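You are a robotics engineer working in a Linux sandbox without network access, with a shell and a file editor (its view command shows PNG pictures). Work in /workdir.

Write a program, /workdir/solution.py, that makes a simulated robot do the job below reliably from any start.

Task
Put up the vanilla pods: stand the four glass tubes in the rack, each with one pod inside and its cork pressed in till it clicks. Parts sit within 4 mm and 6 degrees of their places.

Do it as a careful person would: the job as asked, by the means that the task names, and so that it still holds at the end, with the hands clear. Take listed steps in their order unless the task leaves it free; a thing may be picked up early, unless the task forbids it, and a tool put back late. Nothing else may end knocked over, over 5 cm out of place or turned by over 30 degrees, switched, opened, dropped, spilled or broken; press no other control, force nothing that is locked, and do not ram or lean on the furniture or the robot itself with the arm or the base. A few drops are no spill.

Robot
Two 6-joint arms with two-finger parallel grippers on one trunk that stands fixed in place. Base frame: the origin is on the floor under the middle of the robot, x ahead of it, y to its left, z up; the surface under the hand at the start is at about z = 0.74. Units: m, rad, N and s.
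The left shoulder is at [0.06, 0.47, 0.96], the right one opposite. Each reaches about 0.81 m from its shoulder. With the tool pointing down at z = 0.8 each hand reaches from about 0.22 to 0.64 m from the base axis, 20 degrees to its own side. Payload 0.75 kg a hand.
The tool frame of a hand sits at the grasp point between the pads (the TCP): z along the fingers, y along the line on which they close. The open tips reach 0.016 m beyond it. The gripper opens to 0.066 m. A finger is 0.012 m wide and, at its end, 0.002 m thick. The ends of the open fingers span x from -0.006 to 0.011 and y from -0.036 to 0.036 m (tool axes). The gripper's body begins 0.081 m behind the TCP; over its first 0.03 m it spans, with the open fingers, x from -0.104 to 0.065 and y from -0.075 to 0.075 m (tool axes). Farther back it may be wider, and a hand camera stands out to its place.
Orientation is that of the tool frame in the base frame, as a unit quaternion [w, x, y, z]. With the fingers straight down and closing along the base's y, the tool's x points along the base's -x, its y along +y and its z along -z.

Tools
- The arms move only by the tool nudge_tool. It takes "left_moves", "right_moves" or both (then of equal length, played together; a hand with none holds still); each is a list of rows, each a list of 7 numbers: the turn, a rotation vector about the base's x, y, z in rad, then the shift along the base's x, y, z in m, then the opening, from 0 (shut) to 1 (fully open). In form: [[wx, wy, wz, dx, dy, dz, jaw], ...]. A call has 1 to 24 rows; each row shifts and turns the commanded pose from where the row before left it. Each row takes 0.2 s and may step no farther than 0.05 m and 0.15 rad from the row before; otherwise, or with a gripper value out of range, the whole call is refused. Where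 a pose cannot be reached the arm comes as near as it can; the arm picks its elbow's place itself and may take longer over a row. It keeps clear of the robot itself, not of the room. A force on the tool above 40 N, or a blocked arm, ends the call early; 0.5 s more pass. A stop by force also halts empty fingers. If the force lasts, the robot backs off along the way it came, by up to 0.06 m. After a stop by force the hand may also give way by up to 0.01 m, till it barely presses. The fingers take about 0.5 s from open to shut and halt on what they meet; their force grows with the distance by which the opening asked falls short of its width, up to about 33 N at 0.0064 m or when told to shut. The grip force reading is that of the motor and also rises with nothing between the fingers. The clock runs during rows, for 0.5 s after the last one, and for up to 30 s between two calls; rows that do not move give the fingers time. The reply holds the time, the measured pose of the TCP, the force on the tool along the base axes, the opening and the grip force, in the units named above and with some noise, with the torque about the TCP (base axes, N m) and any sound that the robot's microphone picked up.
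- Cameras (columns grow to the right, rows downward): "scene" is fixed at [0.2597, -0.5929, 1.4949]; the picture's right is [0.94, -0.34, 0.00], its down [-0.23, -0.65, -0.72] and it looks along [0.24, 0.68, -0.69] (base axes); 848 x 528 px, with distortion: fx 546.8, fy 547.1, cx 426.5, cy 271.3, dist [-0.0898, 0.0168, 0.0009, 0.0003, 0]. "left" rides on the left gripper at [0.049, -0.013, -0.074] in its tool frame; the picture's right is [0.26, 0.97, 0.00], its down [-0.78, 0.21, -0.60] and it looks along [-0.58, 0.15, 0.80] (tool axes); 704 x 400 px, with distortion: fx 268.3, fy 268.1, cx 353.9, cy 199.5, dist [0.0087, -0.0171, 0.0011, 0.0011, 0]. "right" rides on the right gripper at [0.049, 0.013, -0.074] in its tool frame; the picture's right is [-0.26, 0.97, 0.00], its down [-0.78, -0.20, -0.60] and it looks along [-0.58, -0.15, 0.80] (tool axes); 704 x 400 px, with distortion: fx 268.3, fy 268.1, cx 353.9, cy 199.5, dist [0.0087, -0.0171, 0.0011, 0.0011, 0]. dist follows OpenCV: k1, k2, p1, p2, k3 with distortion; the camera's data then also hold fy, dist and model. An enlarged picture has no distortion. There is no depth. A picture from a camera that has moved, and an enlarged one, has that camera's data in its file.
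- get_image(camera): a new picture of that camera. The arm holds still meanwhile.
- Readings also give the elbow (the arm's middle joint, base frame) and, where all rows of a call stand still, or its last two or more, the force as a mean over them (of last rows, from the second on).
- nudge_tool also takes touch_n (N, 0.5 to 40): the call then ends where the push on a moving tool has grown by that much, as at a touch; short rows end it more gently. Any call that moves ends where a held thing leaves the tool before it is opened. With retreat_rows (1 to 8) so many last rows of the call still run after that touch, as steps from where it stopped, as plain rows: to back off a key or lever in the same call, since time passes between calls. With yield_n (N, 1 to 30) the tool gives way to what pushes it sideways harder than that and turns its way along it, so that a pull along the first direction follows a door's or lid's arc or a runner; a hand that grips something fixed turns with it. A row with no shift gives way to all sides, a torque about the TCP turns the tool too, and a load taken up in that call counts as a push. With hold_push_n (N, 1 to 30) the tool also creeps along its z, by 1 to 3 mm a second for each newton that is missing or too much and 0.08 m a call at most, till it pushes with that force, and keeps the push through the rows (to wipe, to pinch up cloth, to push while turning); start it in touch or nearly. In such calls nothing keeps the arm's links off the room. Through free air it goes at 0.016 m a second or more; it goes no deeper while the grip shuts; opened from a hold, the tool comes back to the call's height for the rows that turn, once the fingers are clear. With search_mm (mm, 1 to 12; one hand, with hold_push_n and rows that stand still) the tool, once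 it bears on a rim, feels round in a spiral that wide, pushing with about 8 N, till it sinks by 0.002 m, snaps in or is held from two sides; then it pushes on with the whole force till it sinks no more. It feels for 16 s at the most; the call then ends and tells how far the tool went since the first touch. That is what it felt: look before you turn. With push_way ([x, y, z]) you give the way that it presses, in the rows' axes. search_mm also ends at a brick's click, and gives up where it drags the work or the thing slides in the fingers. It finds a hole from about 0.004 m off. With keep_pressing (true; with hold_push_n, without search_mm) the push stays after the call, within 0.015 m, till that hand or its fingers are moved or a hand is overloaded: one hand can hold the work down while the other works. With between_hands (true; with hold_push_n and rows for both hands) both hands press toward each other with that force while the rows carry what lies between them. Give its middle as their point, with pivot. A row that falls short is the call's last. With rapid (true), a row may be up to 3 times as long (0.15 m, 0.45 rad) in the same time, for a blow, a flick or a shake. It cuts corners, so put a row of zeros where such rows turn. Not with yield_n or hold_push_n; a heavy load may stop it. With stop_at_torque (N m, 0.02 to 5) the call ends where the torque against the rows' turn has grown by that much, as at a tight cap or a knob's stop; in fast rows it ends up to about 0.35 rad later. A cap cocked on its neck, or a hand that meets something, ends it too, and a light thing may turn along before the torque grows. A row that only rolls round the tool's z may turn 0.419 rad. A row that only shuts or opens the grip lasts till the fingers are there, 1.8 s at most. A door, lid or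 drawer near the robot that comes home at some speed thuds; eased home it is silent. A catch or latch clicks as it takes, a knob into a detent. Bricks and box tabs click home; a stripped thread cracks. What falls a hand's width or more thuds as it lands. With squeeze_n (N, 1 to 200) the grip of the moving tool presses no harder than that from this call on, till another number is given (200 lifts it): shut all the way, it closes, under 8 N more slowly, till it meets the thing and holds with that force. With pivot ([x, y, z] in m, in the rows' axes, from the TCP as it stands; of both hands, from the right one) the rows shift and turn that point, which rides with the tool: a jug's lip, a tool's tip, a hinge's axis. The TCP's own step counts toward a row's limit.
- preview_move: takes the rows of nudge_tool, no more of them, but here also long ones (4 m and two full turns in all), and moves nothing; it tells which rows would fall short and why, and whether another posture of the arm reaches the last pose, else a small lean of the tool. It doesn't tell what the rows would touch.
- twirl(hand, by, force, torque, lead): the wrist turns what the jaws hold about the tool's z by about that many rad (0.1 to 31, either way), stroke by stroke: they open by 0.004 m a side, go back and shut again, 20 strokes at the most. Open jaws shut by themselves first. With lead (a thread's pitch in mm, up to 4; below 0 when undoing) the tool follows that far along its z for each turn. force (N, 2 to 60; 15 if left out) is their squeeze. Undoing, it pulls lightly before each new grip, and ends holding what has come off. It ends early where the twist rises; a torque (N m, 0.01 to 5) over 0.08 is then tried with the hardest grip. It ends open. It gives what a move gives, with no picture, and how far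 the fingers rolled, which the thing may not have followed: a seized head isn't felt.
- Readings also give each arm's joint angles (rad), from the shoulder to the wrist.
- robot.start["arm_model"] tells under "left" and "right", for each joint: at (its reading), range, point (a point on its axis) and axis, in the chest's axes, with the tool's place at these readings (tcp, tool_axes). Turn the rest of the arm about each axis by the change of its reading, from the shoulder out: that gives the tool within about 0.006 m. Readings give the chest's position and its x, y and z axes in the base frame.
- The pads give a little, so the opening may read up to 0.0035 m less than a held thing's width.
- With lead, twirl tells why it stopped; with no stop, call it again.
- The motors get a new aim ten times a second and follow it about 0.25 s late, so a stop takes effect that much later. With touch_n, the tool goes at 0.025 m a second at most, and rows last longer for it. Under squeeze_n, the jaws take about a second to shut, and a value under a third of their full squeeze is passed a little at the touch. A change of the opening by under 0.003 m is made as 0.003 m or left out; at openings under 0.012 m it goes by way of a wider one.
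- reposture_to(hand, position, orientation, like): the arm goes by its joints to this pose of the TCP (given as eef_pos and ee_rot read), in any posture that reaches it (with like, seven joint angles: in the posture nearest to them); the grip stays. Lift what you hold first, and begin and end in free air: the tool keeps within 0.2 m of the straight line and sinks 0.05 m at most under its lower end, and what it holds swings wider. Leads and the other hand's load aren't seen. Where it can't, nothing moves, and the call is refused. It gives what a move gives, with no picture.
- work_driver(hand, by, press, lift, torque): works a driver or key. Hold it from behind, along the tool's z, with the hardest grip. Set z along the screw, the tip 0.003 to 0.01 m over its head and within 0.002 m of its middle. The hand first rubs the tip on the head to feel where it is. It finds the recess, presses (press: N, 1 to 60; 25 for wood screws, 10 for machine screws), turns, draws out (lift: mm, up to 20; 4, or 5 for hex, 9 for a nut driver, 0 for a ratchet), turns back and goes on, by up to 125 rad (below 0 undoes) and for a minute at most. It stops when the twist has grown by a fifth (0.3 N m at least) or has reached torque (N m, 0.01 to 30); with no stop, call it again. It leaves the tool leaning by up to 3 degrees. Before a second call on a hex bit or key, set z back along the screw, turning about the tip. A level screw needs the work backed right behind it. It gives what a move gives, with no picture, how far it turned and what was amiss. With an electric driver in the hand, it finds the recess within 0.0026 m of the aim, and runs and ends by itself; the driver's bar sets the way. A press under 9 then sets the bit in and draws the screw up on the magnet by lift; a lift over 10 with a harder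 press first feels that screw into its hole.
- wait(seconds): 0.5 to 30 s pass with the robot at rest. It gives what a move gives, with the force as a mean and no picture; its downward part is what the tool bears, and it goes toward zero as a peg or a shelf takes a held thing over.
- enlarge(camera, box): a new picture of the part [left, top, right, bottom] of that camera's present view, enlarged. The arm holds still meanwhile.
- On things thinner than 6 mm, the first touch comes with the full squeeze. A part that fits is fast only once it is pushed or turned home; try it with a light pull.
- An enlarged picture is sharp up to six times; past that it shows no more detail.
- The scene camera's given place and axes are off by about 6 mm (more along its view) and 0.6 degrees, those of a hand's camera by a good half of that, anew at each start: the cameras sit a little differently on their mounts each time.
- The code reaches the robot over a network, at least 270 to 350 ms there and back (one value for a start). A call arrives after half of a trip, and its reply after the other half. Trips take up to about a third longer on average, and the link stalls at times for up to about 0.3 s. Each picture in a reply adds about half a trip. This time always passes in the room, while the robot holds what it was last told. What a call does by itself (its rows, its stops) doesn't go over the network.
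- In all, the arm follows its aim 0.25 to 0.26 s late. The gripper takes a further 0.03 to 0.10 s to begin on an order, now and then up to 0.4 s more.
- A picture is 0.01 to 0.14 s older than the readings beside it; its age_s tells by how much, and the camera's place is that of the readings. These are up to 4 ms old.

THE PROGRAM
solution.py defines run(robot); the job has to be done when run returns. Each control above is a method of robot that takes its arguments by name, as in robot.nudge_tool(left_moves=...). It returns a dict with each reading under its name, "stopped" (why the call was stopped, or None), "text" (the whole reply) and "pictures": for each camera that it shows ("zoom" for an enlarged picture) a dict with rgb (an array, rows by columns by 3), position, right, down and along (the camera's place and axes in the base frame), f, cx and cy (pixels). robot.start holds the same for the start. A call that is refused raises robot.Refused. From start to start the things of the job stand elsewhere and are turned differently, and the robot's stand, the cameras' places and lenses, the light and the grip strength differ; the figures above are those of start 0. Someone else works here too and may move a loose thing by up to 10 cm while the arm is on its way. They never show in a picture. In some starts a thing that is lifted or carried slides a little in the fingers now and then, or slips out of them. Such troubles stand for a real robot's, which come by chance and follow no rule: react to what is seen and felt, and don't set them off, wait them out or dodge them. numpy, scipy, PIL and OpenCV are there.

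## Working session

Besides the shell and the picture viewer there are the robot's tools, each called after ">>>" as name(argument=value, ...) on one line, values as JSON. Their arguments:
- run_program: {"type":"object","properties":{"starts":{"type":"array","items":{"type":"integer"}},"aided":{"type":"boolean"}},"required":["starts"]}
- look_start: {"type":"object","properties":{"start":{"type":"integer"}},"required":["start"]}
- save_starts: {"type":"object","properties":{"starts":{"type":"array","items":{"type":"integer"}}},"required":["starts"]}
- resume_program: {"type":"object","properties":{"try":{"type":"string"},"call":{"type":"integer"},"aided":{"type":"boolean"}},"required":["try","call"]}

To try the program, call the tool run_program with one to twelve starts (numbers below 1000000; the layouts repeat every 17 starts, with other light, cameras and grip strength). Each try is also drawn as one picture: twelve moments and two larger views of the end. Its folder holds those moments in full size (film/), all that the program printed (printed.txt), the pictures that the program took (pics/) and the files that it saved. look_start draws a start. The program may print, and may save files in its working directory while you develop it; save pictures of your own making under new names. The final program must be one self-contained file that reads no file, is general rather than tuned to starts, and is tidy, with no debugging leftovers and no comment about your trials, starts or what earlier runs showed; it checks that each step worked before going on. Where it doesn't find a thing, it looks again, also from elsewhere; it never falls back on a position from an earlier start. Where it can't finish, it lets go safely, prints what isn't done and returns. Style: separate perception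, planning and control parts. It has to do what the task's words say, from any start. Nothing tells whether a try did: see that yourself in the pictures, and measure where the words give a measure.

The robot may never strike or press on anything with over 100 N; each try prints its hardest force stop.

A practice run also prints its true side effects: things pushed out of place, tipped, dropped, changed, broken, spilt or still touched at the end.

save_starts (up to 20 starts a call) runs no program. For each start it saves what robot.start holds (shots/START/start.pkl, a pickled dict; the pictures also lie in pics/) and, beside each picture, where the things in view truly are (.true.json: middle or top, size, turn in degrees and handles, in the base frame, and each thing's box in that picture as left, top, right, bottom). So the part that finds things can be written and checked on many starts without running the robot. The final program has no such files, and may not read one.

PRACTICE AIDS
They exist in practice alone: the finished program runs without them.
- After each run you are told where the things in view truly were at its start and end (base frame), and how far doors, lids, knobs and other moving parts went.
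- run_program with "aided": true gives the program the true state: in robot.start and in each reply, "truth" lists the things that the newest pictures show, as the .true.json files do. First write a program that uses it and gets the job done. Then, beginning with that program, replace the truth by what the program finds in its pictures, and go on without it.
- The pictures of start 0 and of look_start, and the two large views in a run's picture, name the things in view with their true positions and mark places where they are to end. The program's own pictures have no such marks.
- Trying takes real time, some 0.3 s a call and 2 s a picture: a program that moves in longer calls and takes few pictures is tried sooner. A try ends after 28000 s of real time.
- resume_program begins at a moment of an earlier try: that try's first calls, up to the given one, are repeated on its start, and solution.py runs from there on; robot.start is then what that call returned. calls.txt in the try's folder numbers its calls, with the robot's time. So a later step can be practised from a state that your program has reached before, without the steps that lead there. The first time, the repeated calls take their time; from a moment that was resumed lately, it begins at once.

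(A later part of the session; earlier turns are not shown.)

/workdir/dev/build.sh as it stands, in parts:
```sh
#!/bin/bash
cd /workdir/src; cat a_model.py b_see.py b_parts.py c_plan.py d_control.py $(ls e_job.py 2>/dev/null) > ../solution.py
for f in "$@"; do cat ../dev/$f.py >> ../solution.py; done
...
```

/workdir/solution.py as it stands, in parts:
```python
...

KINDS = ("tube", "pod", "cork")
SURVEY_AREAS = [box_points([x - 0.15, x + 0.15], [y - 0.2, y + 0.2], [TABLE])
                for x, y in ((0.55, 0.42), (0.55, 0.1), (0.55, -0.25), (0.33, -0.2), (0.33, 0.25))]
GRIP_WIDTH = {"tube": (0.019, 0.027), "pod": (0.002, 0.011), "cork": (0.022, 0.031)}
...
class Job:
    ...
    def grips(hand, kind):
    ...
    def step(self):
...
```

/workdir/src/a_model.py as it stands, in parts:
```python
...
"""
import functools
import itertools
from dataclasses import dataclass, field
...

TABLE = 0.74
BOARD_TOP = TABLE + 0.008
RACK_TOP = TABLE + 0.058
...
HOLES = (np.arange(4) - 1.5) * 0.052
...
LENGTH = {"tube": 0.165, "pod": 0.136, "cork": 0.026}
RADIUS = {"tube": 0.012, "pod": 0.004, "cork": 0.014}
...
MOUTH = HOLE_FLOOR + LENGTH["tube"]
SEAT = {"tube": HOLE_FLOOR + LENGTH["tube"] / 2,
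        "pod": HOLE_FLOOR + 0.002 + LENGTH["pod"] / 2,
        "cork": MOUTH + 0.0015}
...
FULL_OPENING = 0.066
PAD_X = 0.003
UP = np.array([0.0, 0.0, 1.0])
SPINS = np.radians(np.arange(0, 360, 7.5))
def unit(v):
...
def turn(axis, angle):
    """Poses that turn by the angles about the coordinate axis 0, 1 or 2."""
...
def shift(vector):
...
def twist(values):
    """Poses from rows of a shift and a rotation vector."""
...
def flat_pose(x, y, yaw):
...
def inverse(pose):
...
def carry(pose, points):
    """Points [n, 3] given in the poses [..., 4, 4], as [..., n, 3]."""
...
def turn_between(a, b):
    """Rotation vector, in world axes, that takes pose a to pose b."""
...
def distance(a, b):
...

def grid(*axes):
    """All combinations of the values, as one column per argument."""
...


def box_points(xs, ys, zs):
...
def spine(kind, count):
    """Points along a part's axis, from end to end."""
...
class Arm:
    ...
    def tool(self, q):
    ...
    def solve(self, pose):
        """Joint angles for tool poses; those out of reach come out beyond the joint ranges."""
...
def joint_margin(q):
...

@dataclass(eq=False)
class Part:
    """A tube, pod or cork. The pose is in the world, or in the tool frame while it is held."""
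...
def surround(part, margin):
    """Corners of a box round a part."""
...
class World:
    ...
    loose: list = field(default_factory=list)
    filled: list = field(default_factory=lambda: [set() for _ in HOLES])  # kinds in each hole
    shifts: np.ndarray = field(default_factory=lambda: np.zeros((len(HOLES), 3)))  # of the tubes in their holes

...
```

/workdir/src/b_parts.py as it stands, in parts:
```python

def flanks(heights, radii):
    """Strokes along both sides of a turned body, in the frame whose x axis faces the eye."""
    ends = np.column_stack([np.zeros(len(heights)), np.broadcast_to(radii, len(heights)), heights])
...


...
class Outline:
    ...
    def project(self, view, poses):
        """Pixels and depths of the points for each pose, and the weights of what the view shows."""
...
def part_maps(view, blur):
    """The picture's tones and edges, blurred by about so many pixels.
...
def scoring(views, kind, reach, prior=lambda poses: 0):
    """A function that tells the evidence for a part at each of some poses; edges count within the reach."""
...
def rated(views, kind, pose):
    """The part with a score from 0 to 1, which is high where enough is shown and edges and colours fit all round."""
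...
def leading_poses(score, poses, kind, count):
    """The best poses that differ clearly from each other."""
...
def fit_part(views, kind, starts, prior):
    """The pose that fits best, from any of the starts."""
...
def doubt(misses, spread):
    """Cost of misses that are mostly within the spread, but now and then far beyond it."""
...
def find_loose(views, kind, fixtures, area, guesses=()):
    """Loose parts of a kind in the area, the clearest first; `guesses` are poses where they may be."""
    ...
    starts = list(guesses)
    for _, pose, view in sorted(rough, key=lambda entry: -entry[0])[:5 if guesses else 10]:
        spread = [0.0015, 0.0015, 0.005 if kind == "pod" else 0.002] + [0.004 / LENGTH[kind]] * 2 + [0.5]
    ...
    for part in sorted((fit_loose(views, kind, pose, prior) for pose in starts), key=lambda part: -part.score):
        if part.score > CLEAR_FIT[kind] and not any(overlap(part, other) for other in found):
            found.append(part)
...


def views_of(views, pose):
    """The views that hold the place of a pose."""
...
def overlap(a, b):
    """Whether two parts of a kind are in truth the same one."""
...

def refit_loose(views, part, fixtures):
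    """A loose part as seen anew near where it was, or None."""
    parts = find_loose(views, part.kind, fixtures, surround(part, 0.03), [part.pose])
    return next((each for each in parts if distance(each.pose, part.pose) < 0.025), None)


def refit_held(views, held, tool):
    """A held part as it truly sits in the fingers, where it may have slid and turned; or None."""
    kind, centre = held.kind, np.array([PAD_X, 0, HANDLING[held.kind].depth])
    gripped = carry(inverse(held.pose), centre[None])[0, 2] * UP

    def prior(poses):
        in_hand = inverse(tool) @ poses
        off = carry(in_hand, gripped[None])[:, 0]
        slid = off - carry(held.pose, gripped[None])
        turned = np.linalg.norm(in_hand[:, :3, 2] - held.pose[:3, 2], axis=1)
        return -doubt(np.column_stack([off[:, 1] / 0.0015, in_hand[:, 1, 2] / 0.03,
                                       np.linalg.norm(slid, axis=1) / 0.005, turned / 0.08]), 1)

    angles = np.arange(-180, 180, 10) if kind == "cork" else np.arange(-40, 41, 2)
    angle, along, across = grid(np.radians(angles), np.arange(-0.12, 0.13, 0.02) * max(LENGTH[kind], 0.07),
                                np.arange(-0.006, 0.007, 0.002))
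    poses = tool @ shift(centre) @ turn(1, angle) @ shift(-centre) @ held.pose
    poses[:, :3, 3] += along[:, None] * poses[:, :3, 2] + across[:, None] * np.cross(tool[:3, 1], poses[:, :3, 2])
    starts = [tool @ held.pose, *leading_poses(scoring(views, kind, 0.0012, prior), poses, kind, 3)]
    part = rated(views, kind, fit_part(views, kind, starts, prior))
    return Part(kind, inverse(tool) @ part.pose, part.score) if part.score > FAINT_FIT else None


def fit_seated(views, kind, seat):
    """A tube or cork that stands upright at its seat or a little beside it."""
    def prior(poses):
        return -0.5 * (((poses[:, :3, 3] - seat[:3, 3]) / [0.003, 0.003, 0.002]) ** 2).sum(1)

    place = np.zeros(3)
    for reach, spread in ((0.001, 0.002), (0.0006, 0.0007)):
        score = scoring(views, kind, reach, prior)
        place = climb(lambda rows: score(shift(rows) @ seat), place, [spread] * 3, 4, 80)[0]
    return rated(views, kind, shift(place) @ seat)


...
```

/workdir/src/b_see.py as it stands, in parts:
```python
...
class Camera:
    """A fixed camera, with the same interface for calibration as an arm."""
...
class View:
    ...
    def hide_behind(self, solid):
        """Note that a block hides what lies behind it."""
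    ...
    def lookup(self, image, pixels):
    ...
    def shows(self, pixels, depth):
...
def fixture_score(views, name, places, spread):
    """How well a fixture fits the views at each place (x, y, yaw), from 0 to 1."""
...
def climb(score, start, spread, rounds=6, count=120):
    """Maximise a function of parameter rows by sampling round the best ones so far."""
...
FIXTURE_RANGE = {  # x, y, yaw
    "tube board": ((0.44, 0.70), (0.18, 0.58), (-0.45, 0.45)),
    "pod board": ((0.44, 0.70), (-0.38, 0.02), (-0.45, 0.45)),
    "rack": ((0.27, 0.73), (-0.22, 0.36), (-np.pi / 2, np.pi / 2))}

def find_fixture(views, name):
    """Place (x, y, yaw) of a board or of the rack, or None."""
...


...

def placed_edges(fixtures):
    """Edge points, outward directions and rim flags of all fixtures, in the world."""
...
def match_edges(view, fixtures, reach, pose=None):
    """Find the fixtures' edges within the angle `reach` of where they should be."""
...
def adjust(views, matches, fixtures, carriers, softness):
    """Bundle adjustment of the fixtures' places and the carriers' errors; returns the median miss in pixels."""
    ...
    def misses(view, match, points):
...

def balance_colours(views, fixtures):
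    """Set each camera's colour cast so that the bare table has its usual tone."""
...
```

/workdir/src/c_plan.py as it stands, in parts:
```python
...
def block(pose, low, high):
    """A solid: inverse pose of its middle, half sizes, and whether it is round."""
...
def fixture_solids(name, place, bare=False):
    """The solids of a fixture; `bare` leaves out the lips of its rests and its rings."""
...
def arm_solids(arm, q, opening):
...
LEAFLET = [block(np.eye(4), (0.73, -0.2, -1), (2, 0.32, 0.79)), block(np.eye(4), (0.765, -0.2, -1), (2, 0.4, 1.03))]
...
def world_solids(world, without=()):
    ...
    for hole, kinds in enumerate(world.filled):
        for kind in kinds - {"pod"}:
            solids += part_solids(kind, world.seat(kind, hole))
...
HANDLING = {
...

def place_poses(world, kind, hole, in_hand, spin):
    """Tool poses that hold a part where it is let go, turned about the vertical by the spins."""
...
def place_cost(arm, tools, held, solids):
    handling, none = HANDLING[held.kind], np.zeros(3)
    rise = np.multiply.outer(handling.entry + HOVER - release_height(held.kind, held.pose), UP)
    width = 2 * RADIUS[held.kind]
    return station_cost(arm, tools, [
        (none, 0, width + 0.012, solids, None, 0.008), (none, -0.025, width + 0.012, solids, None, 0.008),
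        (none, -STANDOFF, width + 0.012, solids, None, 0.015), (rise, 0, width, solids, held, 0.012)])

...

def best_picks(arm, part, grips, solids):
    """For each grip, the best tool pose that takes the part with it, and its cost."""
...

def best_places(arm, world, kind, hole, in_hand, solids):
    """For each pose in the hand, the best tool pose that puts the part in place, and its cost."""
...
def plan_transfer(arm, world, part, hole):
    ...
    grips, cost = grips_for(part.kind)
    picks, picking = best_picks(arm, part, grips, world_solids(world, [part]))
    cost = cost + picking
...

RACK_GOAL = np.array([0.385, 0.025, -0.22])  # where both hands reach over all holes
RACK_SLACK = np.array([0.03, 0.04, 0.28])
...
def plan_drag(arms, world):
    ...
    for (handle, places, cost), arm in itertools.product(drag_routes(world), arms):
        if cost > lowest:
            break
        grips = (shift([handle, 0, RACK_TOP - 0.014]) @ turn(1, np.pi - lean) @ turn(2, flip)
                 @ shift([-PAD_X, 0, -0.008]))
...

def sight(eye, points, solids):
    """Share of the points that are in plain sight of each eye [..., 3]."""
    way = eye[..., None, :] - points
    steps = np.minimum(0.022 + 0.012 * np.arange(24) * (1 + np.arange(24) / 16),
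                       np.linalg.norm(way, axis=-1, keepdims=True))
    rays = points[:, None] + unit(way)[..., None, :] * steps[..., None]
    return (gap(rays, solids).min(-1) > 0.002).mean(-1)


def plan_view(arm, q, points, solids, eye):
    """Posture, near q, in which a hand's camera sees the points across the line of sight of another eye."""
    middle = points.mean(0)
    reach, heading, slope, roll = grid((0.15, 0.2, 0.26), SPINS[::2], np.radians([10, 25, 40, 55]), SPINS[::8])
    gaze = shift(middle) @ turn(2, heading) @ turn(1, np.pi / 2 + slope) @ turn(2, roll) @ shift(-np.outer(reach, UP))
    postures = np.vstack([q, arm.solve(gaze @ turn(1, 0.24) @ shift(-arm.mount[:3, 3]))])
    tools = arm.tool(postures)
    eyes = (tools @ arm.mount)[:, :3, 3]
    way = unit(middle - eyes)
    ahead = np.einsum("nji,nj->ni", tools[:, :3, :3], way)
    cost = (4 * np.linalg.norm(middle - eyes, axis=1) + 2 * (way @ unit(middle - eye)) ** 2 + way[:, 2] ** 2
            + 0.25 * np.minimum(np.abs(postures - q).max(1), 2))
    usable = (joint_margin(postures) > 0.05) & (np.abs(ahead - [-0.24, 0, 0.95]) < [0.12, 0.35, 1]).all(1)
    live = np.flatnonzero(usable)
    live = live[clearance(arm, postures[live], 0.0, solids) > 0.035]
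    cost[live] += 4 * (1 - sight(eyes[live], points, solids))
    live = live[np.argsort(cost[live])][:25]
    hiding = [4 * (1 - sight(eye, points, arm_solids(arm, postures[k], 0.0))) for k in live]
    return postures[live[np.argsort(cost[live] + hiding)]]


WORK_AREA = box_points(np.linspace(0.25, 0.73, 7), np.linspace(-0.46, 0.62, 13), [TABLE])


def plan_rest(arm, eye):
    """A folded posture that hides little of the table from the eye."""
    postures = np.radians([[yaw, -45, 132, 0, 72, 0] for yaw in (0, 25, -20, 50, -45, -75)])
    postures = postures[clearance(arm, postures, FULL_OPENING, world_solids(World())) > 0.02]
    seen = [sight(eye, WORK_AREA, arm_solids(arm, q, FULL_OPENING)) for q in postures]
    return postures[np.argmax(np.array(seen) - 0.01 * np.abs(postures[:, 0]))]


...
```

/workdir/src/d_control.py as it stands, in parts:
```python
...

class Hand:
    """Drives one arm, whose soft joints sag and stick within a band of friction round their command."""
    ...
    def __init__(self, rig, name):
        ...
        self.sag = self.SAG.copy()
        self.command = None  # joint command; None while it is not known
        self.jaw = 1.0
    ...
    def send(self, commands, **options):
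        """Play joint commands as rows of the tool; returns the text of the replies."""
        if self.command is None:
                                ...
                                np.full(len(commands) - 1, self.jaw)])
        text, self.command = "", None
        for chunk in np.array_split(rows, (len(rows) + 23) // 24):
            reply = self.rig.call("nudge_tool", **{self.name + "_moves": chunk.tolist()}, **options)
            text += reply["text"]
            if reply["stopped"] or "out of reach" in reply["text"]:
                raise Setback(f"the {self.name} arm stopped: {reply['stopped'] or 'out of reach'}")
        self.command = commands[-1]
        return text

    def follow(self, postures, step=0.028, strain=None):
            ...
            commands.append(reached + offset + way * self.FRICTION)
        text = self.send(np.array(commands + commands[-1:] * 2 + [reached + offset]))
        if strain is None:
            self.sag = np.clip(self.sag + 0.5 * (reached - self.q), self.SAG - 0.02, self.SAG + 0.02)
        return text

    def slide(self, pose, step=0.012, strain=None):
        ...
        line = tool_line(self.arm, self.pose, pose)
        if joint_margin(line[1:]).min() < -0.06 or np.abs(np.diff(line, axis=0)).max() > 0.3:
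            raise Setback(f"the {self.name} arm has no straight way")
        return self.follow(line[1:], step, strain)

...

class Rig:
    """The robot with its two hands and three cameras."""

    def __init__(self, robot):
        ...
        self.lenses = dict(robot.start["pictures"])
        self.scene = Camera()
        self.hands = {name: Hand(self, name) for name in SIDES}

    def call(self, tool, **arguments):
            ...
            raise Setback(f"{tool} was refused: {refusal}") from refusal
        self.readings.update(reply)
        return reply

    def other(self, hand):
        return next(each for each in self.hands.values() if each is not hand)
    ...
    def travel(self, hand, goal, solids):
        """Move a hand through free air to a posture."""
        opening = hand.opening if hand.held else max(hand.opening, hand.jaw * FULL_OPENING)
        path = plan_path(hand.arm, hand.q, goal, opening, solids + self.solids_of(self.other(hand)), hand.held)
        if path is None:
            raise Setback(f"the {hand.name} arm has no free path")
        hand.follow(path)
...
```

```bash
cd /workdir/src; cp -r /workdir/src /workdir/tmp/src_v1; python - <<'E'
import re
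def sub(f,a,b,n=1):
    s=open(f).read(); assert s.count(a)>=1,(f,a); open(f,'w').write(s.replace(a,b,n))
def cut(f,start,end,new):
    s=open(f).read(); i=s.index(start); j=s.index(end,i) if end else len(s); open(f,'w').write(s[:i]+new+s[j:])

# ---------------- model
sub('a_model.py','import functools\n','import collections\nimport contextlib\nimport functools\n')
sub('a_model.py','TABLE = 0.74\n','KINDS = ("tube", "pod", "cork")\nTABLE = 0.74\n')
sub('a_model.py','def grid(*axes):','''def least_motion(pose, goal):
    """The motion that gives a pose the origin and the z axis of a goal, with the least turn."""
    normal = np.cross(pose[:3, 2], goal[:3, 2])
    angle = np.arctan2(np.linalg.norm(normal), pose[:3, 2] @ goal[:3, 2])
    return twist(np.r_[goal[:3, 3], angle * unit(normal)]) @ shift(-pose[:3, 3])


def grid(*axes):''')
sub('a_model.py','@dataclass\nclass World:','''def end_distance(part, pose):
    """How far the ends of a part are from where they would be at another pose."""
    ends = spine(part.kind, 2)
    return float(np.linalg.norm(carry(part.pose, ends) - carry(pose, ends), axis=1).max())


@dataclass
class World:''')
cut('a_model.py','    filled: list = field',None,'''    filled: list = field(default_factory=lambda: [set() for _ in HOLES])  # kinds in each hole, and "click"
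    misses: list = field(default_factory=list)  # tool poses at which a part could not be taken

    def seat(self, kind, hole):
        """Pose of a part that is in place."""
        return flat_pose(*self.fixtures["rack"]) @ shift([HOLES[hole], 0, SEAT[kind]])

    def column(self, hole, heights):
        """Points above a hole."""
        return self.seat("tube", hole)[:3, 3] * [1, 1, 0] + np.outer(heights, UP)
''')

# ---------------- fixtures
cut('b_see.py','def find_fixture(','def placed_edges','''def find_fixture(views, name, spans):
    """Place (x, y, yaw) of a board or of the rack within the spans, or None."""
    steps = np.array([0.012, 0.012, 0.12])
    places = np.column_stack(grid(*[np.arange(*span, step) for span, step in zip(spans, steps)]))
    seeds = places[np.argsort(-fixture_score(views, name, places, 0.009))[:4]]
    place, score = max((climb(lambda rows: fixture_score(views, name, rows, 0.004), seed, steps / 2)
                        for seed in seeds), key=lambda found: found[1])
    return place if score > 0.4 else None


def follow_fixture(views, name, place):
    """Place of a fixture that may have been moved; the known one holds unless another fits clearly better."""
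    reach = np.array([0.13, 0.13, FIXTURE_RANGE[name][2][1]])
    found = find_fixture(views, name, np.column_stack([place - reach, place + reach]))
    if found is None:
        return place
    found[2] = place[2] + (found[2] - place[2] + np.pi / 2) % np.pi - np.pi / 2
    known, new = fixture_score(views, name, np.array([place, found]), 0.004)
    return found if new > known + 0.08 else place


def refit_rack(views, place):
    """Exact place of the rack, which is within millimetres of the given one; or None."""
    fixtures = {"rack": place.copy()}
    for reach, softness in ((0.02, 2.0), (0.012, 1.0), (0.008, 0.7)):
        adjust(views, [match_edges(view, fixtures, reach) for view in views], fixtures, [], softness)
    return fixtures["rack"] if fixture_score(views, "rack", fixtures["rack"][None], 0.004)[0] > 0.3 else None


def rack_outline(place, top=RACK_TOP):
    return carry(flat_pose(*place), box_points([-0.13, 0.13], [-0.06, 0.06], [TABLE, top]))


''')
sub('b_see.py','def balance_colours(','''def register_on_rack(view, place):
    """Correct a view's pose so that it shows the rack right at its place. Returns whether that worked."""
    fixtures, start, error = {"rack": place}, view.pose, np.zeros(6)
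    points, stiffness = placed_edges(fixtures)[0], np.repeat([0.003, 0.004], 3) ** -2.0
    for reach, softness in ((0.03, 3.0), (0.015, 1.5), (0.008, 1.0), (0.006, 0.7)):
        indices, pixels, normals = match_edges(view, fixtures, reach)
        miss, *moved = (((view.project(points[indices], start @ twist(error + step))[0] - pixels) * normals).sum(1)
                        / max(1.0, view.focal / 1000) for step in 1e-5 * np.eye(7, 6, -1))
        slopes = 1e5 * (np.array(moved) - miss)
        weighted = slopes / (1 + (miss / softness) ** 2) / max(1.0, softness ** 2)
        error -= np.linalg.solve(weighted @ slopes.T + np.diag(stiffness), weighted @ miss + stiffness * error)
        view.pose = start @ twist(error)
    agreeing = normals[np.abs(miss) < 1]
    return np.linalg.eigvalsh(agreeing.T @ agreeing)[0] > 2.5


def balance_colours(''')

# ---------------- parts
cut('b_parts.py','def refit_loose(',None,'''def refit_loose(views, part, fixtures):
    """A loose part as seen anew near where it was, or None."""
    parts = find_loose(views, part.kind, fixtures, surround(part, 0.03), [part.pose])
    return next((each for each in parts if each.score > CLEAR_FIT and distance(each.pose, part.pose) < 0.03), None)


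def refit_held(views, held, tool):
    """A held part as it truly sits in the fingers, where it may have slid and turned; or None."""
    kind, centre = held.kind, np.array([PAD_X, 0, HANDLING[held.kind].depth])
    gripped, play = carry(inverse(held.pose), centre[None])[0, 2] * UP, 0.002 / LENGTH[kind]

    def prior(poses):
        in_hand = inverse(tool) @ poses
        slid = carry(in_hand, gripped[None])[:, 0] - carry(held.pose, gripped[None])
        turned = np.linalg.norm(in_hand[:, :3, 2] - held.pose[:3, 2], axis=1)
        return -doubt(np.column_stack([slid / 0.004, in_hand[:, 1, 2] / play, turned / (1.5 * play)]), 1)

    angles = np.arange(-180, 180, 12) if kind == "cork" else np.arange(-45, 46, 2.5)
    angle, along, across, aside = grid(np.radians(angles), np.linspace(-0.15, 0.15, 11) * max(LENGTH[kind], 0.06),
                                       np.arange(-0.006, 0.007, 0.003), [-0.003, 0, 0.003])
    poses = tool @ shift(centre) @ turn(1, angle) @ shift(-centre) @ held.pose
    poses[:, :3, 3] += (along[:, None] * poses[:, :3, 2] + aside[:, None] * tool[:3, 1]
                        + across[:, None] * np.cross(tool[:3, 1], poses[:, :3, 2]))
    starts = [tool @ held.pose, *leading_poses(scoring(views, kind, 0.0013, prior), poses, kind, 3)]
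    part = rated(views, kind, fit_part(views, kind, starts, prior))
    return Part(kind, inverse(tool) @ part.pose, part.score) if part.score > FAINT_FIT else None


def fit_seated(views, kind, seat):
    """A tube or cork that stands upright at its seat or a little beside it."""
    def prior(poses):
        return -0.5 * (((poses[:, :3, 3] - seat[:3, 3]) / [0.003, 0.003, 0.002]) ** 2).sum(1)

    place = np.zeros(3)
    for reach, spread in ((0.0016, 0.003), (0.001, 0.0012), (0.0006, 0.0006)):
        score = scoring(views, kind, reach, prior)
        place = climb(lambda rows: score(shift(rows) @ seat), place, [spread] * 3, 3, 80)[0]
    return rated(views, kind, shift(place) @ seat)


def register_on_tube(view, seat):
    """Shift a view's pose so that it shows a standing tube right at its seat. Returns whether that worked."""
    tube = fit_seated([view], "tube", seat)
    view.pose = seat @ inverse(tube.pose) @ view.pose
    return tube.score > 0.15


def pod_shadow(view, seat):
    """How much darker than beside it the darkest line down a standing tube is; None if too little is shown."""
    way = view.pose[:3, 3] - seat[:3, 3]
    across = unit(np.cross(UP, way))
    low, high = grid(*[np.arange(-0.008, 0.0081, 0.001)] * 2)
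    share = np.linspace(0, 1, 16)
    aside = (np.outer(low, 1 - share) + np.outer(high, share))[..., None] + [-0.005, -0.0012, 0.0012, 0.005]
    heights = RACK_TOP + 0.008 + 0.066 * share - seat[2, 3]
    pixels, depth = view.project(seat[:3, 3] + aside[..., None] * across + heights[:, None, None] * UP)
    shown = view.shows(pixels, depth).all((0, 2))
    if shown.sum() < 10 or abs(unit(way)[2]) > 0.8:
        return None
    light = view.lookup(part_maps(view, 0.0006 * view.focal / depth.mean())[0], pixels[:, shown])[..., 0]
    darker = np.minimum(light[..., 0], light[..., 3]) - np.maximum(light[..., 1], light[..., 2])
    return float(np.median(darker, 1).max())


def find_contents(views, world, hole):
    """What a hole holds. Less evidence is asked for what is known to be there."""
    known, views = world.filled[hole], views_of(views, world.seat("tube", hole))
    tube, cork = (fit_seated(views, kind, world.seat(kind, hole)) for kind in ("tube", "cork"))
    if tube.score < (0.05 if "tube" in known else 0.15):
        return set()
    shadows = [shadow for shadow in (pod_shadow(view, tube.pose) for view in views) if shadow is not None]
    has_pod = max(shadows) > (0.08 if "pod" in known else 0.2) if shadows else "pod" in known
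    has_cork = cork.score > (0.12 if "cork" in known else 0.3)
    return {"tube"} | ({"pod"} if has_pod else set()) | ({"cork"} | known & {"click"} if has_cork else set())


def mask_views(views, world):
    """Note in the views what the rack, its tubes and the leaflet hide of the table."""
    tubes = [block(world.seat("tube", hole), (-0.013, -0.013, -0.08), (0.013, 0.013, 0.098))
             for hole, kinds in enumerate(world.filled) if kinds]
    for view, solid in itertools.product(views, [fixture_solids("rack", world.fixtures["rack"])[1], *LEAFLET, *tubes]):
        view.hide_behind(solid)
    return views


def update_world(world, views, held_kinds):
    """Find what is in each hole, and as many loose parts as are neither there nor held."""
    for view in views:
        view.hide_behind(fixture_solids("rack", world.fixtures["rack"])[1])
    world.filled = [find_contents(views, world, hole) for hole in range(len(HOLES))]
    mask_views(views, world)
    known, world.loose = world.loose, []
    for kind in KINDS:
        count = sum(kind not in kinds for kinds in world.filled) - held_kinds.count(kind)
        guesses = [part.pose for part in known if part.kind == kind]
        if count > 0:
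            world.loose += find_loose(views, kind, world.fixtures, WORK_AREA, guesses)[:count]
''')
sub('b_parts.py','part.score > CLEAR_FIT[kind]','part.score > FAIR_FIT')
sub('b_parts.py','[:5 if guesses else 10]','[:10 - len(guesses)]')
sub('b_parts.py','\ndef flanks(','''
CHANCE_FIT = 0.3  # how well a stroke fits a picture where there is no part
FAINT_FIT, FAIR_FIT, CLEAR_FIT = 0.1, 0.2, 0.3  # scores of whole parts


def flanks(''')

# ---------------- planning
sub('c_plan.py','for kind in kinds - {"pod"}:','for kind in kinds & {"tube", "cork"}:')
cut('c_plan.py','def best_picks(','def best_places','''def best_picks(arm, world, part, grips):
    """For each grip, the best tool pose that takes the part with it, and its cost."""
    tools = part.pose @ turn(2, SPINS) @ grips[:, None]
    cost = pick_cost(arm, tools.reshape(-1, 4, 4), part.kind, world_solids(world, [part])).reshape(tools.shape[:2])
    cost += 6 * tools[..., 2, 1] ** 2 + 5 * max(0.0, 0.45 - part.score)
    for miss in world.misses:
        cost += 2 / (1 + (((tools - miss) / [1, 1, 1, 0.03]) ** 2).sum((-1, -2)))
    return tools[np.arange(len(grips)), cost.argmin(1)], cost.min(1)


''')
sub('c_plan.py','best_picks(arm, part, grips, world_solids(world, [part]))','best_picks(arm, world, part, grips)',2)
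sub('c_plan.py','RACK_GOAL = ','''def plan_press(arm, world, hole):
    """Cost and tool pose of the best way to set the shut fingertips on top of a cork."""
    lean, heading, roll = grid(np.radians([0, 10, 20, 30, 40]), SPINS[::2], SPINS[::4])
    top = world.seat("cork", hole) @ shift(LENGTH["cork"] / 2 * UP)
    tools = top @ turn(2, heading) @ turn(1, np.pi - lean) @ turn(2, roll) @ shift(-FINGERTIP)
    solids = world_solids(world)
    cost = station_cost(arm, tools, [(0.008 * UP, 0, 0.0, solids, None, 0.002), (STANDOFF * UP, 0, 0.0, solids, None, 0.02)])
    cost += 4 * lean ** 2 + 3 * tools[:, 2, 0] ** 2
    return cost.min(), tools[cost.argmin()]


RACK_GOAL = ''')
sub('a_model.py','UP = np.array','FINGERTIP = np.array([PAD_X, 0.0, 0.016])\nUP = np.array')
sub('c_plan.py','''        if cost > lowest:
            break
''','''        if cost > lowest or rack_offset(places[-1]) > rack_offset(places[0]) - 0.5:
            continue
''')
cut('c_plan.py','def sight(','def plan_rest','''def sight(eye, points, solids):
    """Whether each of the points is in plain sight of each eye [..., 3]."""
    way = eye[..., None, :] - points
    steps = np.minimum(0.022 + 0.012 * np.arange(24) * (1 + np.arange(24) / 16),
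                       np.linalg.norm(way, axis=-1, keepdims=True))
    rays = points[:, None] + unit(way)[..., None, :] * steps[..., None]
    return gap(rays, solids).min(-1) > 0.002


def framed(arm, q, points):
    """Whether each of the points is in the picture of the hand's camera, and not behind its fingers."""
    in_tool = carry(inverse(arm.tool(q)), points)
    in_camera, way = carry(inverse(arm.mount), in_tool), in_tool - arm.mount[:3, 3]
    return (np.abs(in_camera[..., :2]) < [1.2, 0.68] * in_camera[..., 2:]).all(-1) & (way[..., 0] > -0.48 * way[..., 2])


def plan_views(arm, q, points, solids, steepness, random):
    """Postures from which a hand's camera sees the points; each two in a row look from different sides."""
    middle = points.mean(0)
    reach, heading, slope, roll = grid((0.16, 0.21, 0.26, 0.32), SPINS[::2], np.radians([12, 25, 38, 52, 66]), SPINS[::4])
    gaze = shift(middle) @ turn(2, heading) @ turn(1, np.pi / 2 + slope) @ turn(2, roll) @ shift(-np.outer(reach, UP))
    postures = arm.solve(gaze @ turn(1, 0.22) @ shift(-arm.mount[:3, 3]))
    live = np.flatnonzero(joint_margin(postures) > 0.05)
    live = live[clearance(arm, postures[live], 0.0, solids) > 0.035]
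    postures, heading = postures[live], heading[live]
    seen = framed(arm, postures, points) & sight(gaze[live, :3, 3], points, solids)
    cost = (4 * reach[live] + 2 * (slope[live] - steepness) ** 2 + 6 * (1 - seen.mean(1))
            + random.uniform(0, 0.3, len(live)))
    travel = np.abs(postures[:, None] - postures).max(-1)
    pairs = ((cost + 0.15 * np.abs(postures - q).max(1))[:, None] + cost + 0.15 * travel
             + 3 * np.cos(heading[:, None] - heading) ** 2 + 9 * (travel == 0))
    chosen = []
    for _ in range(min(3, len(live) // 2)):
        pair = list(np.unravel_index(pairs.argmin(), pairs.shape))
        pairs[pair], pairs[:, pair] = np.inf, np.inf
        chosen += pair
    return postures[chosen]


WORK_AREA = box_points(np.linspace(0.2, 0.73, 8), np.linspace(-0.52, 0.65, 14), [TABLE])
SURVEY_AREAS = [box_points(np.linspace(x - 0.14, x + 0.14, 3), np.linspace(y - 0.2, y + 0.2, 4), [TABLE + 0.02])
                for x in (0.57, 0.34) for y in (0.43, 0.07, -0.29)]


''')
sub('c_plan.py','sight(eye, WORK_AREA, arm_solids(arm, q, FULL_OPENING)) for','sight(eye, WORK_AREA, arm_solids(arm, q, FULL_OPENING)).mean() for')

# ---------------- control
sub('d_control.py','.min() < -0.06 or','.min() < -0.04 or')
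sub('d_control.py','''Play joint commands as rows of the tool; returns the text of the replies."""''','''Play joint commands as rows of the tool."""''')
sub('d_control.py','text, self.command = "", None','self.command = None')
sub('d_control.py','            text += reply["text"]\n','')
sub('d_control.py','''commands[-1]
        return text
''','''commands[-1]
''')
sub('d_control.py','text = self.send(','self.send(')
sub('d_control.py','''self.SAG + 0.02)
        return text
''','''self.SAG + 0.02)
''')
sub('d_control.py','return self.follow(line[1:]','self.follow(line[1:]')
sub('d_control.py','''

class Rig:''','''
    @contextlib.contextmanager
    def way_back(self, pose, opening=None):
        """After a setback in a tight place, stop pushing, open if told, and go straight back to the pose."""
        try:
            yield
        except Setback:
            self.relax()
            if opening is not None:
                self.grip(opening)
            self.slide(pose, strain=0)
            raise


class Rig:''')
sub('d_control.py','''        self.scene = Camera()
''','''        self.scene = Camera()
        self.snaps = 0  # how many the microphone has heard
''')
sub('d_control.py','''        self.readings.update(reply)
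''','''        self.readings.update(reply)
        self.snaps += any(line.startswith("heard") and ("snap" in line or "click" in line)
                          for line in reply["text"].splitlines())
''')
sub('d_control.py','''        opening = hand.opening if hand.held''','''        if np.abs(goal - hand.q).max() < 0.02:
            return
        opening = hand.opening if hand.held''')
E
cat > e_job.py <<'E'


# =============================================================================
# The job
# =============================================================================

STAGES = (*KINDS, "click")
GRIP_WIDTH = {"tube": (0.019, 0.027), "pod": (0.002, 0.011), "cork": (0.022, 0.031)}
PATIENCE = 8  # setbacks after which a task is given up


class Job:
    """Works through the tasks (stage, hole) and looks at everything anew after each stage and each setback."""

    def __init__(self, robot):
        self.rig, self.world = Rig(robot), World()
        self.hands = list(self.rig.hands.values())
        self.rests = {hand: plan_rest(hand.arm, self.rig.camera_pose("scene")[:3, 3]) for hand in self.hands}
        self.random = np.random.default_rng(0)
        self.setbacks = collections.Counter()
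        self.surveyed_at = None  # the stage that was due at the last survey
        self.drags_left = 6
        self.tries_left = 0      # to put the held part in as it is gripped

    # ------------------------------------------------------------------ looking

    def park(self, hands, solids):
        for hand in hands:
            hand.jaw = 0.0
            self.rig.travel(hand, self.rests[hand], solids)

    def calibrate(self):
        """Find the boards and the rack, and learn from them where the hands and cameras truly are."""
        for carrier in [self.rig.scene] + [hand.arm for hand in self.hands]:
            carrier.errors[:] = 0
        solids = ROOM + [block(np.eye(4), (0.3, -1, 0), (1, 1, 0.82))]
        self.park(self.hands[::-1], solids)
        views = [self.rig.look("scene")]
        fixtures = {name: find_fixture(views, name, spans) for name, spans in FIXTURE_RANGE.items()}
        if any(place is None for place in fixtures.values()):
            raise Setback("the rack or a board is not in sight")
        views += [self.rig.look("scene", area) for area in SURVEY_AREAS[:3]]
        for hand in self.hands:
            for posture in np.radians(CALIBRATION_POSTURES[hand.name]):
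                self.rig.travel(hand, posture, solids)
                views.append(self.rig.look(hand.name))
            self.park([hand], solids)
        if not calibrate(views, fixtures):
            raise Setback("the pictures do not agree with each other")
        balance_colours(views, fixtures)
        self.world.fixtures = fixtures

    def viewpoints(self, hand, points, steepness, busy=()):
        """Postures from which a hand sees the points, clear of the other arm and of the busy solids."""
        solids = world_solids(self.world) + self.rig.solids_of(self.rig.other(hand)) + list(busy)
        return plan_views(hand.arm, hand.q, points, solids, steepness, self.random)

    def look_from(self, hand, postures, area):
        """Views of an area from the first two postures that the hand can get to."""
        hand.jaw, views = 0.0, []
        for posture in postures:
            if len(views) < 2:
                with contextlib.suppress(NoPath):
                    self.rig.travel(hand, posture, world_solids(self.world))
                    views += self.rig.look_with([hand.name], area)
        return views

    def survey(self):
        """With the arms out of the way, find everything anew."""
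        world = self.world
        self.park(self.hands, world_solids(world))
        whole = [self.rig.look("scene")]
        world.fixtures = {name: follow_fixture(whole, name, place) for name, place in world.fixtures.items()}
        area = rack_outline(world.fixtures["rack"], MOUTH + 0.02)
        views = self.rig.look_with(["scene"], area)
        rack = refit_rack(views, world.fixtures["rack"])
        if rack is None:
            raise Setback("the rack is not in sight")
        world.fixtures["rack"] = rack
        views += [view for each in SURVEY_AREAS for view in self.rig.look_with(["scene"], each)]
        if any(world.filled):
            hand = next(hand for hand in self.hands if not hand.held)
            points = np.vstack([world.column(hole, RACK_TOP + np.array([0.02, 0.07, 0.12])) for hole in range(len(HOLES))])
            views += self.look_from(hand, self.viewpoints(hand, points, 0.6), area)
            self.park([hand], world_solids(world))
        update_world(world, views, [hand.held.kind for hand in self.hands if hand.held])
        self.surveyed_at = self.next_task()[0]

    def search(self, kind):
        """Look for loose parts of a kind with the hands' cameras, area by area, until one is clearly seen."""
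        world = self.world
        places = [part.pose[:3, 3] for part in world.loose if part.kind == kind] or [world.seat(kind, 0)[:3, 3]]
        for area in sorted(SURVEY_AREAS, key=lambda area: np.linalg.norm(area.mean(0) - places, axis=1).min()):
            hand = self.rig.hands["left" if area[:, 1].mean() > 0 else "right"]
            views = self.rig.look_with(["scene"], area) + self.look_from(hand, self.viewpoints(hand, area, 1.0), area)
            self.park([hand], world_solids(world))
            guesses = [part for part in world.loose if part.kind == kind and within(part, area)]
            found = find_loose(mask_views(views, world), kind, world.fixtures, area, [part.pose for part in guesses])
            found = [part for part in found if part.score > CLEAR_FIT]
            world.loose = found + [part for part in world.loose if part not in guesses
                                   and not any(part.kind == kind and overlap(part, each) for each in found)]
            if found:
                return

    # ------------------------------------------------------------------ taking hold

    def make_room(self, hand, tool):
        """Park the other arm if it is near to where this one is to go."""
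        other = self.rig.other(hand)
        if clearance(hand.arm, hand.arm.solve(tool), 0.04, self.rig.solids_of(other)) < 0.06:
            self.park([other], world_solids(self.world))

    @staticmethod
    def take_hold(hand, pick, squeeze, widths):
        """Bring the open fingers round a thing and shut them on it."""
        hand.slide(pick @ shift(-0.028 * UP))
        hand.settle(pick @ shift(-0.028 * UP), tolerance=0.0015)
        hand.slide(pick, 0.008, strain=0)
        if distance(hand.pose, pick) < 0.008:
            hand.settle(pick)
        if distance(hand.pose, pick) > 0.004:
            raise Setback("the fingers met something on their way")
        hand.grip(0, squeeze)
        if not widths[0] < hand.opening < widths[1]:
            raise Setback("the fingers did not get hold")

    def draw_rack(self):
        """Draw the rack toward where both hands reach over it. Returns whether there was a way."""
        plan = plan_drag([hand.arm for hand in self.hands], self.world)
        if plan is None:
            return False
        arm, places, tools = plan
        hand = self.rig.hands[arm.name]
        hand.jaw = 1.0
        self.rig.travel(hand, arm.solve(tools[0] @ shift(-STANDOFF * UP)), world_solids(self.world))
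        seen = refit_rack(self.rig.look_with(["scene", hand.name], rack_outline(places[0])), places[0])
        if seen is None or np.abs((seen - places[0]) * [1, 1, 0.1]).max() > 0.006:
            raise Setback("the rack is not where it was seen")
        with hand.way_back(hand.pose, FULL_OPENING):
            self.take_hold(hand, flat_pose(*seen) @ inverse(flat_pose(*places[0])) @ tools[0], 33, (0.05, 0.064))
        try:
            hand.haul(shift(0.002 * UP) @ tools[1:])
        finally:
            self.world.fixtures["rack"] = places[np.argmin([distance(hand.pose, tool) for tool in tools])]
            hand.relax()
            hand.grip(FULL_OPENING)
            hand.slide(hand.pose @ shift(-STANDOFF * UP), strain=0)
        return True

    def choose(self, kind, hole):
        """The hand, part and pick pose to go on with, and the planner: straight to the hole if that can be done."""
        if self.setbacks[kind, hole] >= 2 or not any(part.kind == kind for part in self.world.loose):
            self.park(self.hands, world_solids(self.world))
            self.search(kind)
        pairs = [(hand, part) for hand in self.hands for part in self.world.loose if part.kind == kind]
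        for planner in (plan_transfer, plan_relay):
            plans = [planner(hand.arm, self.world, part, hole) for hand, part in pairs]
            if any(np.isfinite(cost) for cost, _ in plans):
                best = np.argmin([cost for cost, _ in plans])
                return *pairs[best], plans[best][1], planner
        raise Setback(f"no {kind} is within reach" if pairs else f"no loose {kind} is in sight")

    def approach(self, hand, part, pick, replan):
        """Go near to a loose part and look at it. Returns the pick pose for where it truly lies."""
        hand.jaw = HANDLING[part.kind].opening / FULL_OPENING
        for _ in range(3):
            self.make_room(hand, pick)
            self.rig.travel(hand, hand.arm.solve(pick @ shift(-STANDOFF * UP)), world_solids(self.world))
            views = self.rig.look_with(["scene", hand.name], surround(part, 0.03))
            seen = refit_loose(mask_views(views, self.world), part, self.world.fixtures)
            if seen is None:
                raise Setback(f"the {part.kind} is not where it was seen")
            moved, motion = end_distance(part, seen.pose), least_motion(part.pose, seen.pose)
            part.pose, part.score = seen.pose, seen.score
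            others = world_solids(self.world, [part])
            if moved < 0.004 and np.isfinite(pick_cost(hand.arm, (motion @ pick)[None], part.kind, others)[0]):
                return motion @ pick
            cost, pick = replan()
            if not np.isfinite(cost):
                raise Setback(f"the {part.kind} is not within reach")
            if distance(hand.pose, pick @ shift(-STANDOFF * UP)) < 0.01 and np.linalg.norm(turn_between(hand.pose, pick)) < 0.2:
                return pick
        raise Setback(f"the {part.kind} is seen in a new place each time")

    def fetch(self, kind, hole):
        """Take a loose part and lift it."""
        hand, part, pick, planner = self.choose(kind, hole)
        handling = HANDLING[kind]
        try:
            pick = self.approach(hand, part, pick, lambda: planner(hand.arm, self.world, part, hole))
            with hand.way_back(pick @ shift(-STANDOFF * UP), handling.opening):
                self.take_hold(hand, pick, handling.squeeze, GRIP_WIDTH[kind])
        except Setback:
            self.world.misses.append(pick)
            raise
        hand.held, self.tries_left = Part(kind, inverse(pick) @ part.pose), 4
        self.world.loose.remove(part)
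        with hand.way_back(shift(0.06 * UP) @ pick):
            hand.slide(shift(0.06 * UP) @ pick)
        self.check_hold(hand)

    @staticmethod
    def still_holds(hand):
        if hand.held and hand.opening < GRIP_WIDTH[hand.held.kind][0] / 2:
            hand.held = None
        return hand.held is not None

    def check_hold(self, hand):
        if not self.still_holds(hand):
            raise Setback("the part slipped out of the fingers")

    @staticmethod
    def let_go(hand):
        """Open the fingers and draw them back."""
        opening, away = 2 * RADIUS[hand.held.kind] + 0.012, hand.pose @ shift(-STANDOFF * UP)
        hand.held = None
        with hand.way_back(away, opening):
            hand.grip(opening)
            hand.slide(away @ shift((STANDOFF - 0.025) * UP), 0.008)
            hand.slide(away)

    def lay_down(self, hand, hole):
        """Lay the held part on the free table."""
        kind = hand.held.kind
        tools, cost = plan_laying(hand.arm, self.world, kind, inverse(hand.held.pose)[None], hole)
        if not np.isfinite(cost[0]):
            raise Setback(f"there is no place to lay the {kind} down")
        self.make_room(hand, tools[0])
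        self.rig.travel(hand, hand.arm.solve(shift(0.04 * UP) @ tools[0]), world_solids(self.world))
        self.check_hold(hand)
        with hand.way_back(hand.pose):
            hand.slide(shift(0.008 * UP) @ tools[0])
            hand.settle(shift(0.008 * UP) @ tools[0])
            hand.slide(tools[0], 0.004, strain=0)
        self.world.loose.append(Part(kind, hand.pose @ hand.held.pose))
        self.let_go(hand)

    # ------------------------------------------------------------------ putting in place

    def plan_place(self, hand, hole):
        """Tool pose at which the held part is let go in its place, or None."""
        held = hand.held
        tools, cost = best_places(hand.arm, self.world, held.kind, hole, held.pose[None], world_solids(self.world))
        return tools[0] if np.isfinite(cost[0]) else None

    def sight_held(self, hand, hole, place):
        """Hold the part above its place and measure it against that place from several sides."""
        world, held, watcher = self.world, hand.held, self.rig.other(hand)
        hover, entry = shift(rise(held, HOVER) * UP) @ place, HANDLING[held.kind].entry - LENGTH[held.kind] / 2
        points = world.column(hole, np.r_[entry - 0.03 * (held.kind != "tube"), entry + 0.004,
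                                          entry + HOVER + np.linspace(0, 0.8, 4) * LENGTH[held.kind]])
        busy = [solid for tool in (hover, place, place @ shift(-STANDOFF * UP))
                for solid in arm_solids(hand.arm, hand.arm.solve(tool), 0.04)]
        postures = self.viewpoints(watcher, points, 0.4, busy)
        watcher.jaw = 0.0
        self.rig.travel(watcher, next(iter(postures), self.rests[watcher]), world_solids(world))
        self.rig.travel(hand, hand.arm.solve(hover), world_solids(world))
        hand.settle(hover, foot(held))
        self.check_hold(hand)
        target = Part("tube", world.seat("tube", hole))
        area = np.vstack([surround(Part(held.kind, hover @ held.pose), 0.025), surround(target, 0.03)])
        views = self.rig.look_with(["scene"], area) + self.look_from(watcher, postures, area)
        views = [view for view in views if (register_on_rack(view, world.fixtures["rack"]) if held.kind == "tube"
                                            else register_on_tube(view, target.pose))]
        if len(views) < 2:
            raise Setback("the place is not seen where it was")
        seen = refit_held(views, held, hand.pose)
        if seen is None:
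            raise Setback(f"the {held.kind} is not seen in the fingers")
        hand.held = seen

    def aim(self, hand, hole):
        """Bring the held part right above its hole. Returns the tool pose that puts it in."""
        for _ in range(3):
            place = self.plan_place(hand, hole)
            if place is None:
                raise Setback(f"the {hand.held.kind} cannot be put in as it is held")
            self.sight_held(hand, hole, place)
            held = hand.held
            seen, goal = Part(held.kind, hand.pose @ held.pose), shift(self.world.column(hole, [HANDLING[held.kind].entry + HOVER])[0])
            place = shift(-rise(held, HOVER) * UP) @ least_motion(seen.pose, goal) @ hand.pose
            if end_distance(seen, goal) < 0.009 and np.isfinite(place_cost(hand.arm, place[None], held, world_solids(self.world))[0]):
                return place
        raise Setback(f"the {hand.held.kind} does not come to rest above its hole")

    def lower(self, hand, place):
        """Bring the held part down into its hole. Returns whether it has entered; if not, it is lifted again."""
        held = hand.held
        hover, near, inside = (shift(max(0.0, rise(held, gap)) * UP) @ place for gap in (HOVER, 0.005, -0.014))
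        with hand.way_back(hover):
            hand.slide(near, 0.006)
            hand.settle(near, foot(held), 0.0007)
            hand.slide(inside, 0.004, strain=0)
            if hand.pose[2, 3] > inside[2, 3] + 0.006:
                hand.slide(hover, strain=0)
                return False
            if distance(inside, place) > 0.002:
                hand.slide(place, 0.008, strain=0)
        return True

    def put_in(self, hand, hole):
        """One try at putting the held part in its place."""
        kind, snaps = hand.held.kind, self.rig.snaps
        self.tries_left -= 1
        if not self.lower(hand, self.aim(hand, hole)):
            return
        self.let_go(hand)
        self.world.filled[hole] |= {kind, "click"} if kind == "cork" and self.rig.snaps > snaps else {kind}
        if kind != "pod":
            seat = Part(kind, self.world.seat(kind, hole))
            views = self.rig.look_with(["scene", self.rig.other(hand).name], surround(seat, 0.03))
            if fit_seated(views, kind, seat.pose).score < FAINT_FIT:
                raise Setback(f"the {kind} is not seen in its place")

    def press(self, hole):
        """Press a cork home with the shut fingertips, harder and harder until it clicks."""
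        plans = [plan_press(hand.arm, self.world, hole) for hand in self.hands]
        order = np.argsort([cost for cost, _ in plans])[:sum(np.isfinite(cost) for cost, _ in plans)]
        if not len(order):
            raise Setback("the cork is not within reach")
        best = order[self.setbacks["click", hole] % len(order)]
        hand, touch, seat = self.hands[best], plans[best][1], Part("cork", self.world.seat("cork", hole))
        hand.jaw = 0.0
        self.make_room(hand, touch)
        self.rig.travel(hand, hand.arm.solve(shift(STANDOFF * UP) @ touch), world_solids(self.world))
        cork = fit_seated(self.rig.look_with(["scene", hand.name], surround(seat, 0.03)), "cork", seat.pose)
        if cork.score < FAINT_FIT:
            raise Setback("the cork is not seen in its place")
        touch, snaps = cork.pose @ inverse(seat.pose) @ touch, self.rig.snaps
        try:
            hand.slide(shift(0.008 * UP) @ touch)
            hand.settle(shift(0.008 * UP) @ touch, FINGERTIP, 0.0015)
            hand.slide(touch, 0.004, strain=0)
            for force in range(8, 37, 4):
                if self.rig.snaps == snaps:
                    hand.follow([hand.arm.solve(touch)], strain=hand.strain_for(-force * UP, FINGERTIP))
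        finally:
            if self.rig.snaps > snaps:
                self.world.filled[hole].add("click")
            hand.relax()
            hand.slide(shift(0.04 * UP) @ touch, strain=0)
        if self.rig.snaps == snaps:
            raise Setback("the cork did not click")

    # ------------------------------------------------------------------ the whole

    def open_tasks(self):
        """What is still to do, stage by stage and the farthest hole first."""
        holes = range(len(HOLES))
        if self.world.fixtures:
            holes = sorted(holes, key=lambda hole: -self.world.seat("tube", hole)[0, 3])
        return [(stage, hole) for stage in STAGES for hole in holes if stage not in self.world.filled[hole]]

    def next_task(self):
        """The first open task that can be done and is not given up, or (None, None)."""
        return next(((stage, hole) for stage, hole in self.open_tasks() if self.setbacks[stage, hole] < PATIENCE
                     and self.world.filled[hole] == set(STAGES[:STAGES.index(stage)])), (None, None))

    def advance(self):
        """Take the next step. Returns whether there was one."""
        stage, hole = self.next_task()
        holder = next((hand for hand in self.hands if hand.held), None)
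        rack_is_off = rack_offset(self.world.fixtures["rack"]) > (2 if any(self.world.filled) else 1) and self.drags_left > 0
        if holder:
            if holder.held.kind == stage and self.tries_left > 0 and self.plan_place(holder, hole) is not None:
                self.put_in(holder, hole)
            else:
                self.lay_down(holder, hole or 0)
                self.survey()
        elif stage != self.surveyed_at:
            self.survey()
        elif stage is None:
            return False
        elif rack_is_off:
            self.drags_left -= 1
            if self.draw_rack():
                self.survey()
            else:
                self.drags_left = 0
        elif stage == "click":
            self.press(hole)
        else:
            self.fetch(stage, hole)
        return True

    def work(self):
        for _ in range(4 * PATIENCE):
            try:
                for hand in self.hands:
                    self.still_holds(hand)
                if not self.world.fixtures:
                    self.calibrate()
                self.survey()
                while self.advance():
                    pass
                return
            except Setback as setback:
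                print(f"Setback: {setback}.")
                self.setbacks[self.next_task()] += 1

    def wind_up(self):
        """Leave the hands empty and clear, and tell what is not done."""
        for hand in self.hands:
            with contextlib.suppress(Setback):
                if self.still_holds(hand):
                    self.lay_down(hand, 0)
                self.park([hand], world_solids(self.world))
        for stage, hole in self.open_tasks():
            print(f"Not done: {stage} at hole {hole + 1}.")
        if not self.open_tasks():
            print("All four tubes stand in the rack, each with a pod inside and its cork clicked in.")


def run(robot):
    job = Job(robot)
    job.work()
    job.wind_up()
E
python - <<'E'
def sub(f,a,b,n=1):
    s=open(f).read(); assert s.count(a)>=1,(f,a); open(f,'w').write(s.replace(a,b,n))
sub('d_control.py','class Hand:','''class NoPath(Setback):
    """No free way was found; nothing has moved."""


class Hand:''')
sub('d_control.py','raise Setback(f"the {hand.name} arm has no free path")','raise NoPath(f"the {hand.name} arm has no free path")')
sub('a_model.py','def end_distance(','''def foot(part):
    """The end of a part that enters first."""
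    return carry(part.pose, spine(part.kind, 2))[0]


def within(part, area):
    """Whether a part lies over an area, which is given by points."""
    return ((area.min(0) < part.pose[:3, 3]) & (part.pose[:3, 3] < area.max(0)))[:2].all()


def end_distance(''')
sub('c_plan.py','def place_poses(','''def rise(held, gap):
    """How far a held part is above where it is let go, when there is a gap between it and its hole."""
    return HANDLING[held.kind].entry + gap - release_height(held.kind, held.pose)


def place_poses(''')
sub('c_plan.py','''    handling, none = HANDLING[held.kind], np.zeros(3)
    rise = np.multiply.outer(handling.entry + HOVER - release_height(held.kind, held.pose), UP)
    width = 2 * RADIUS[held.kind]
''','''    none, lift, width = np.zeros(3), np.multiply.outer(rise(held, HOVER), UP), 2 * RADIUS[held.kind]
''')
sub('c_plan.py','(rise, 0, width, solids, held, 0.012)','(lift, 0, width, solids, held, 0.012)')
E
```

```text
(no output)
```

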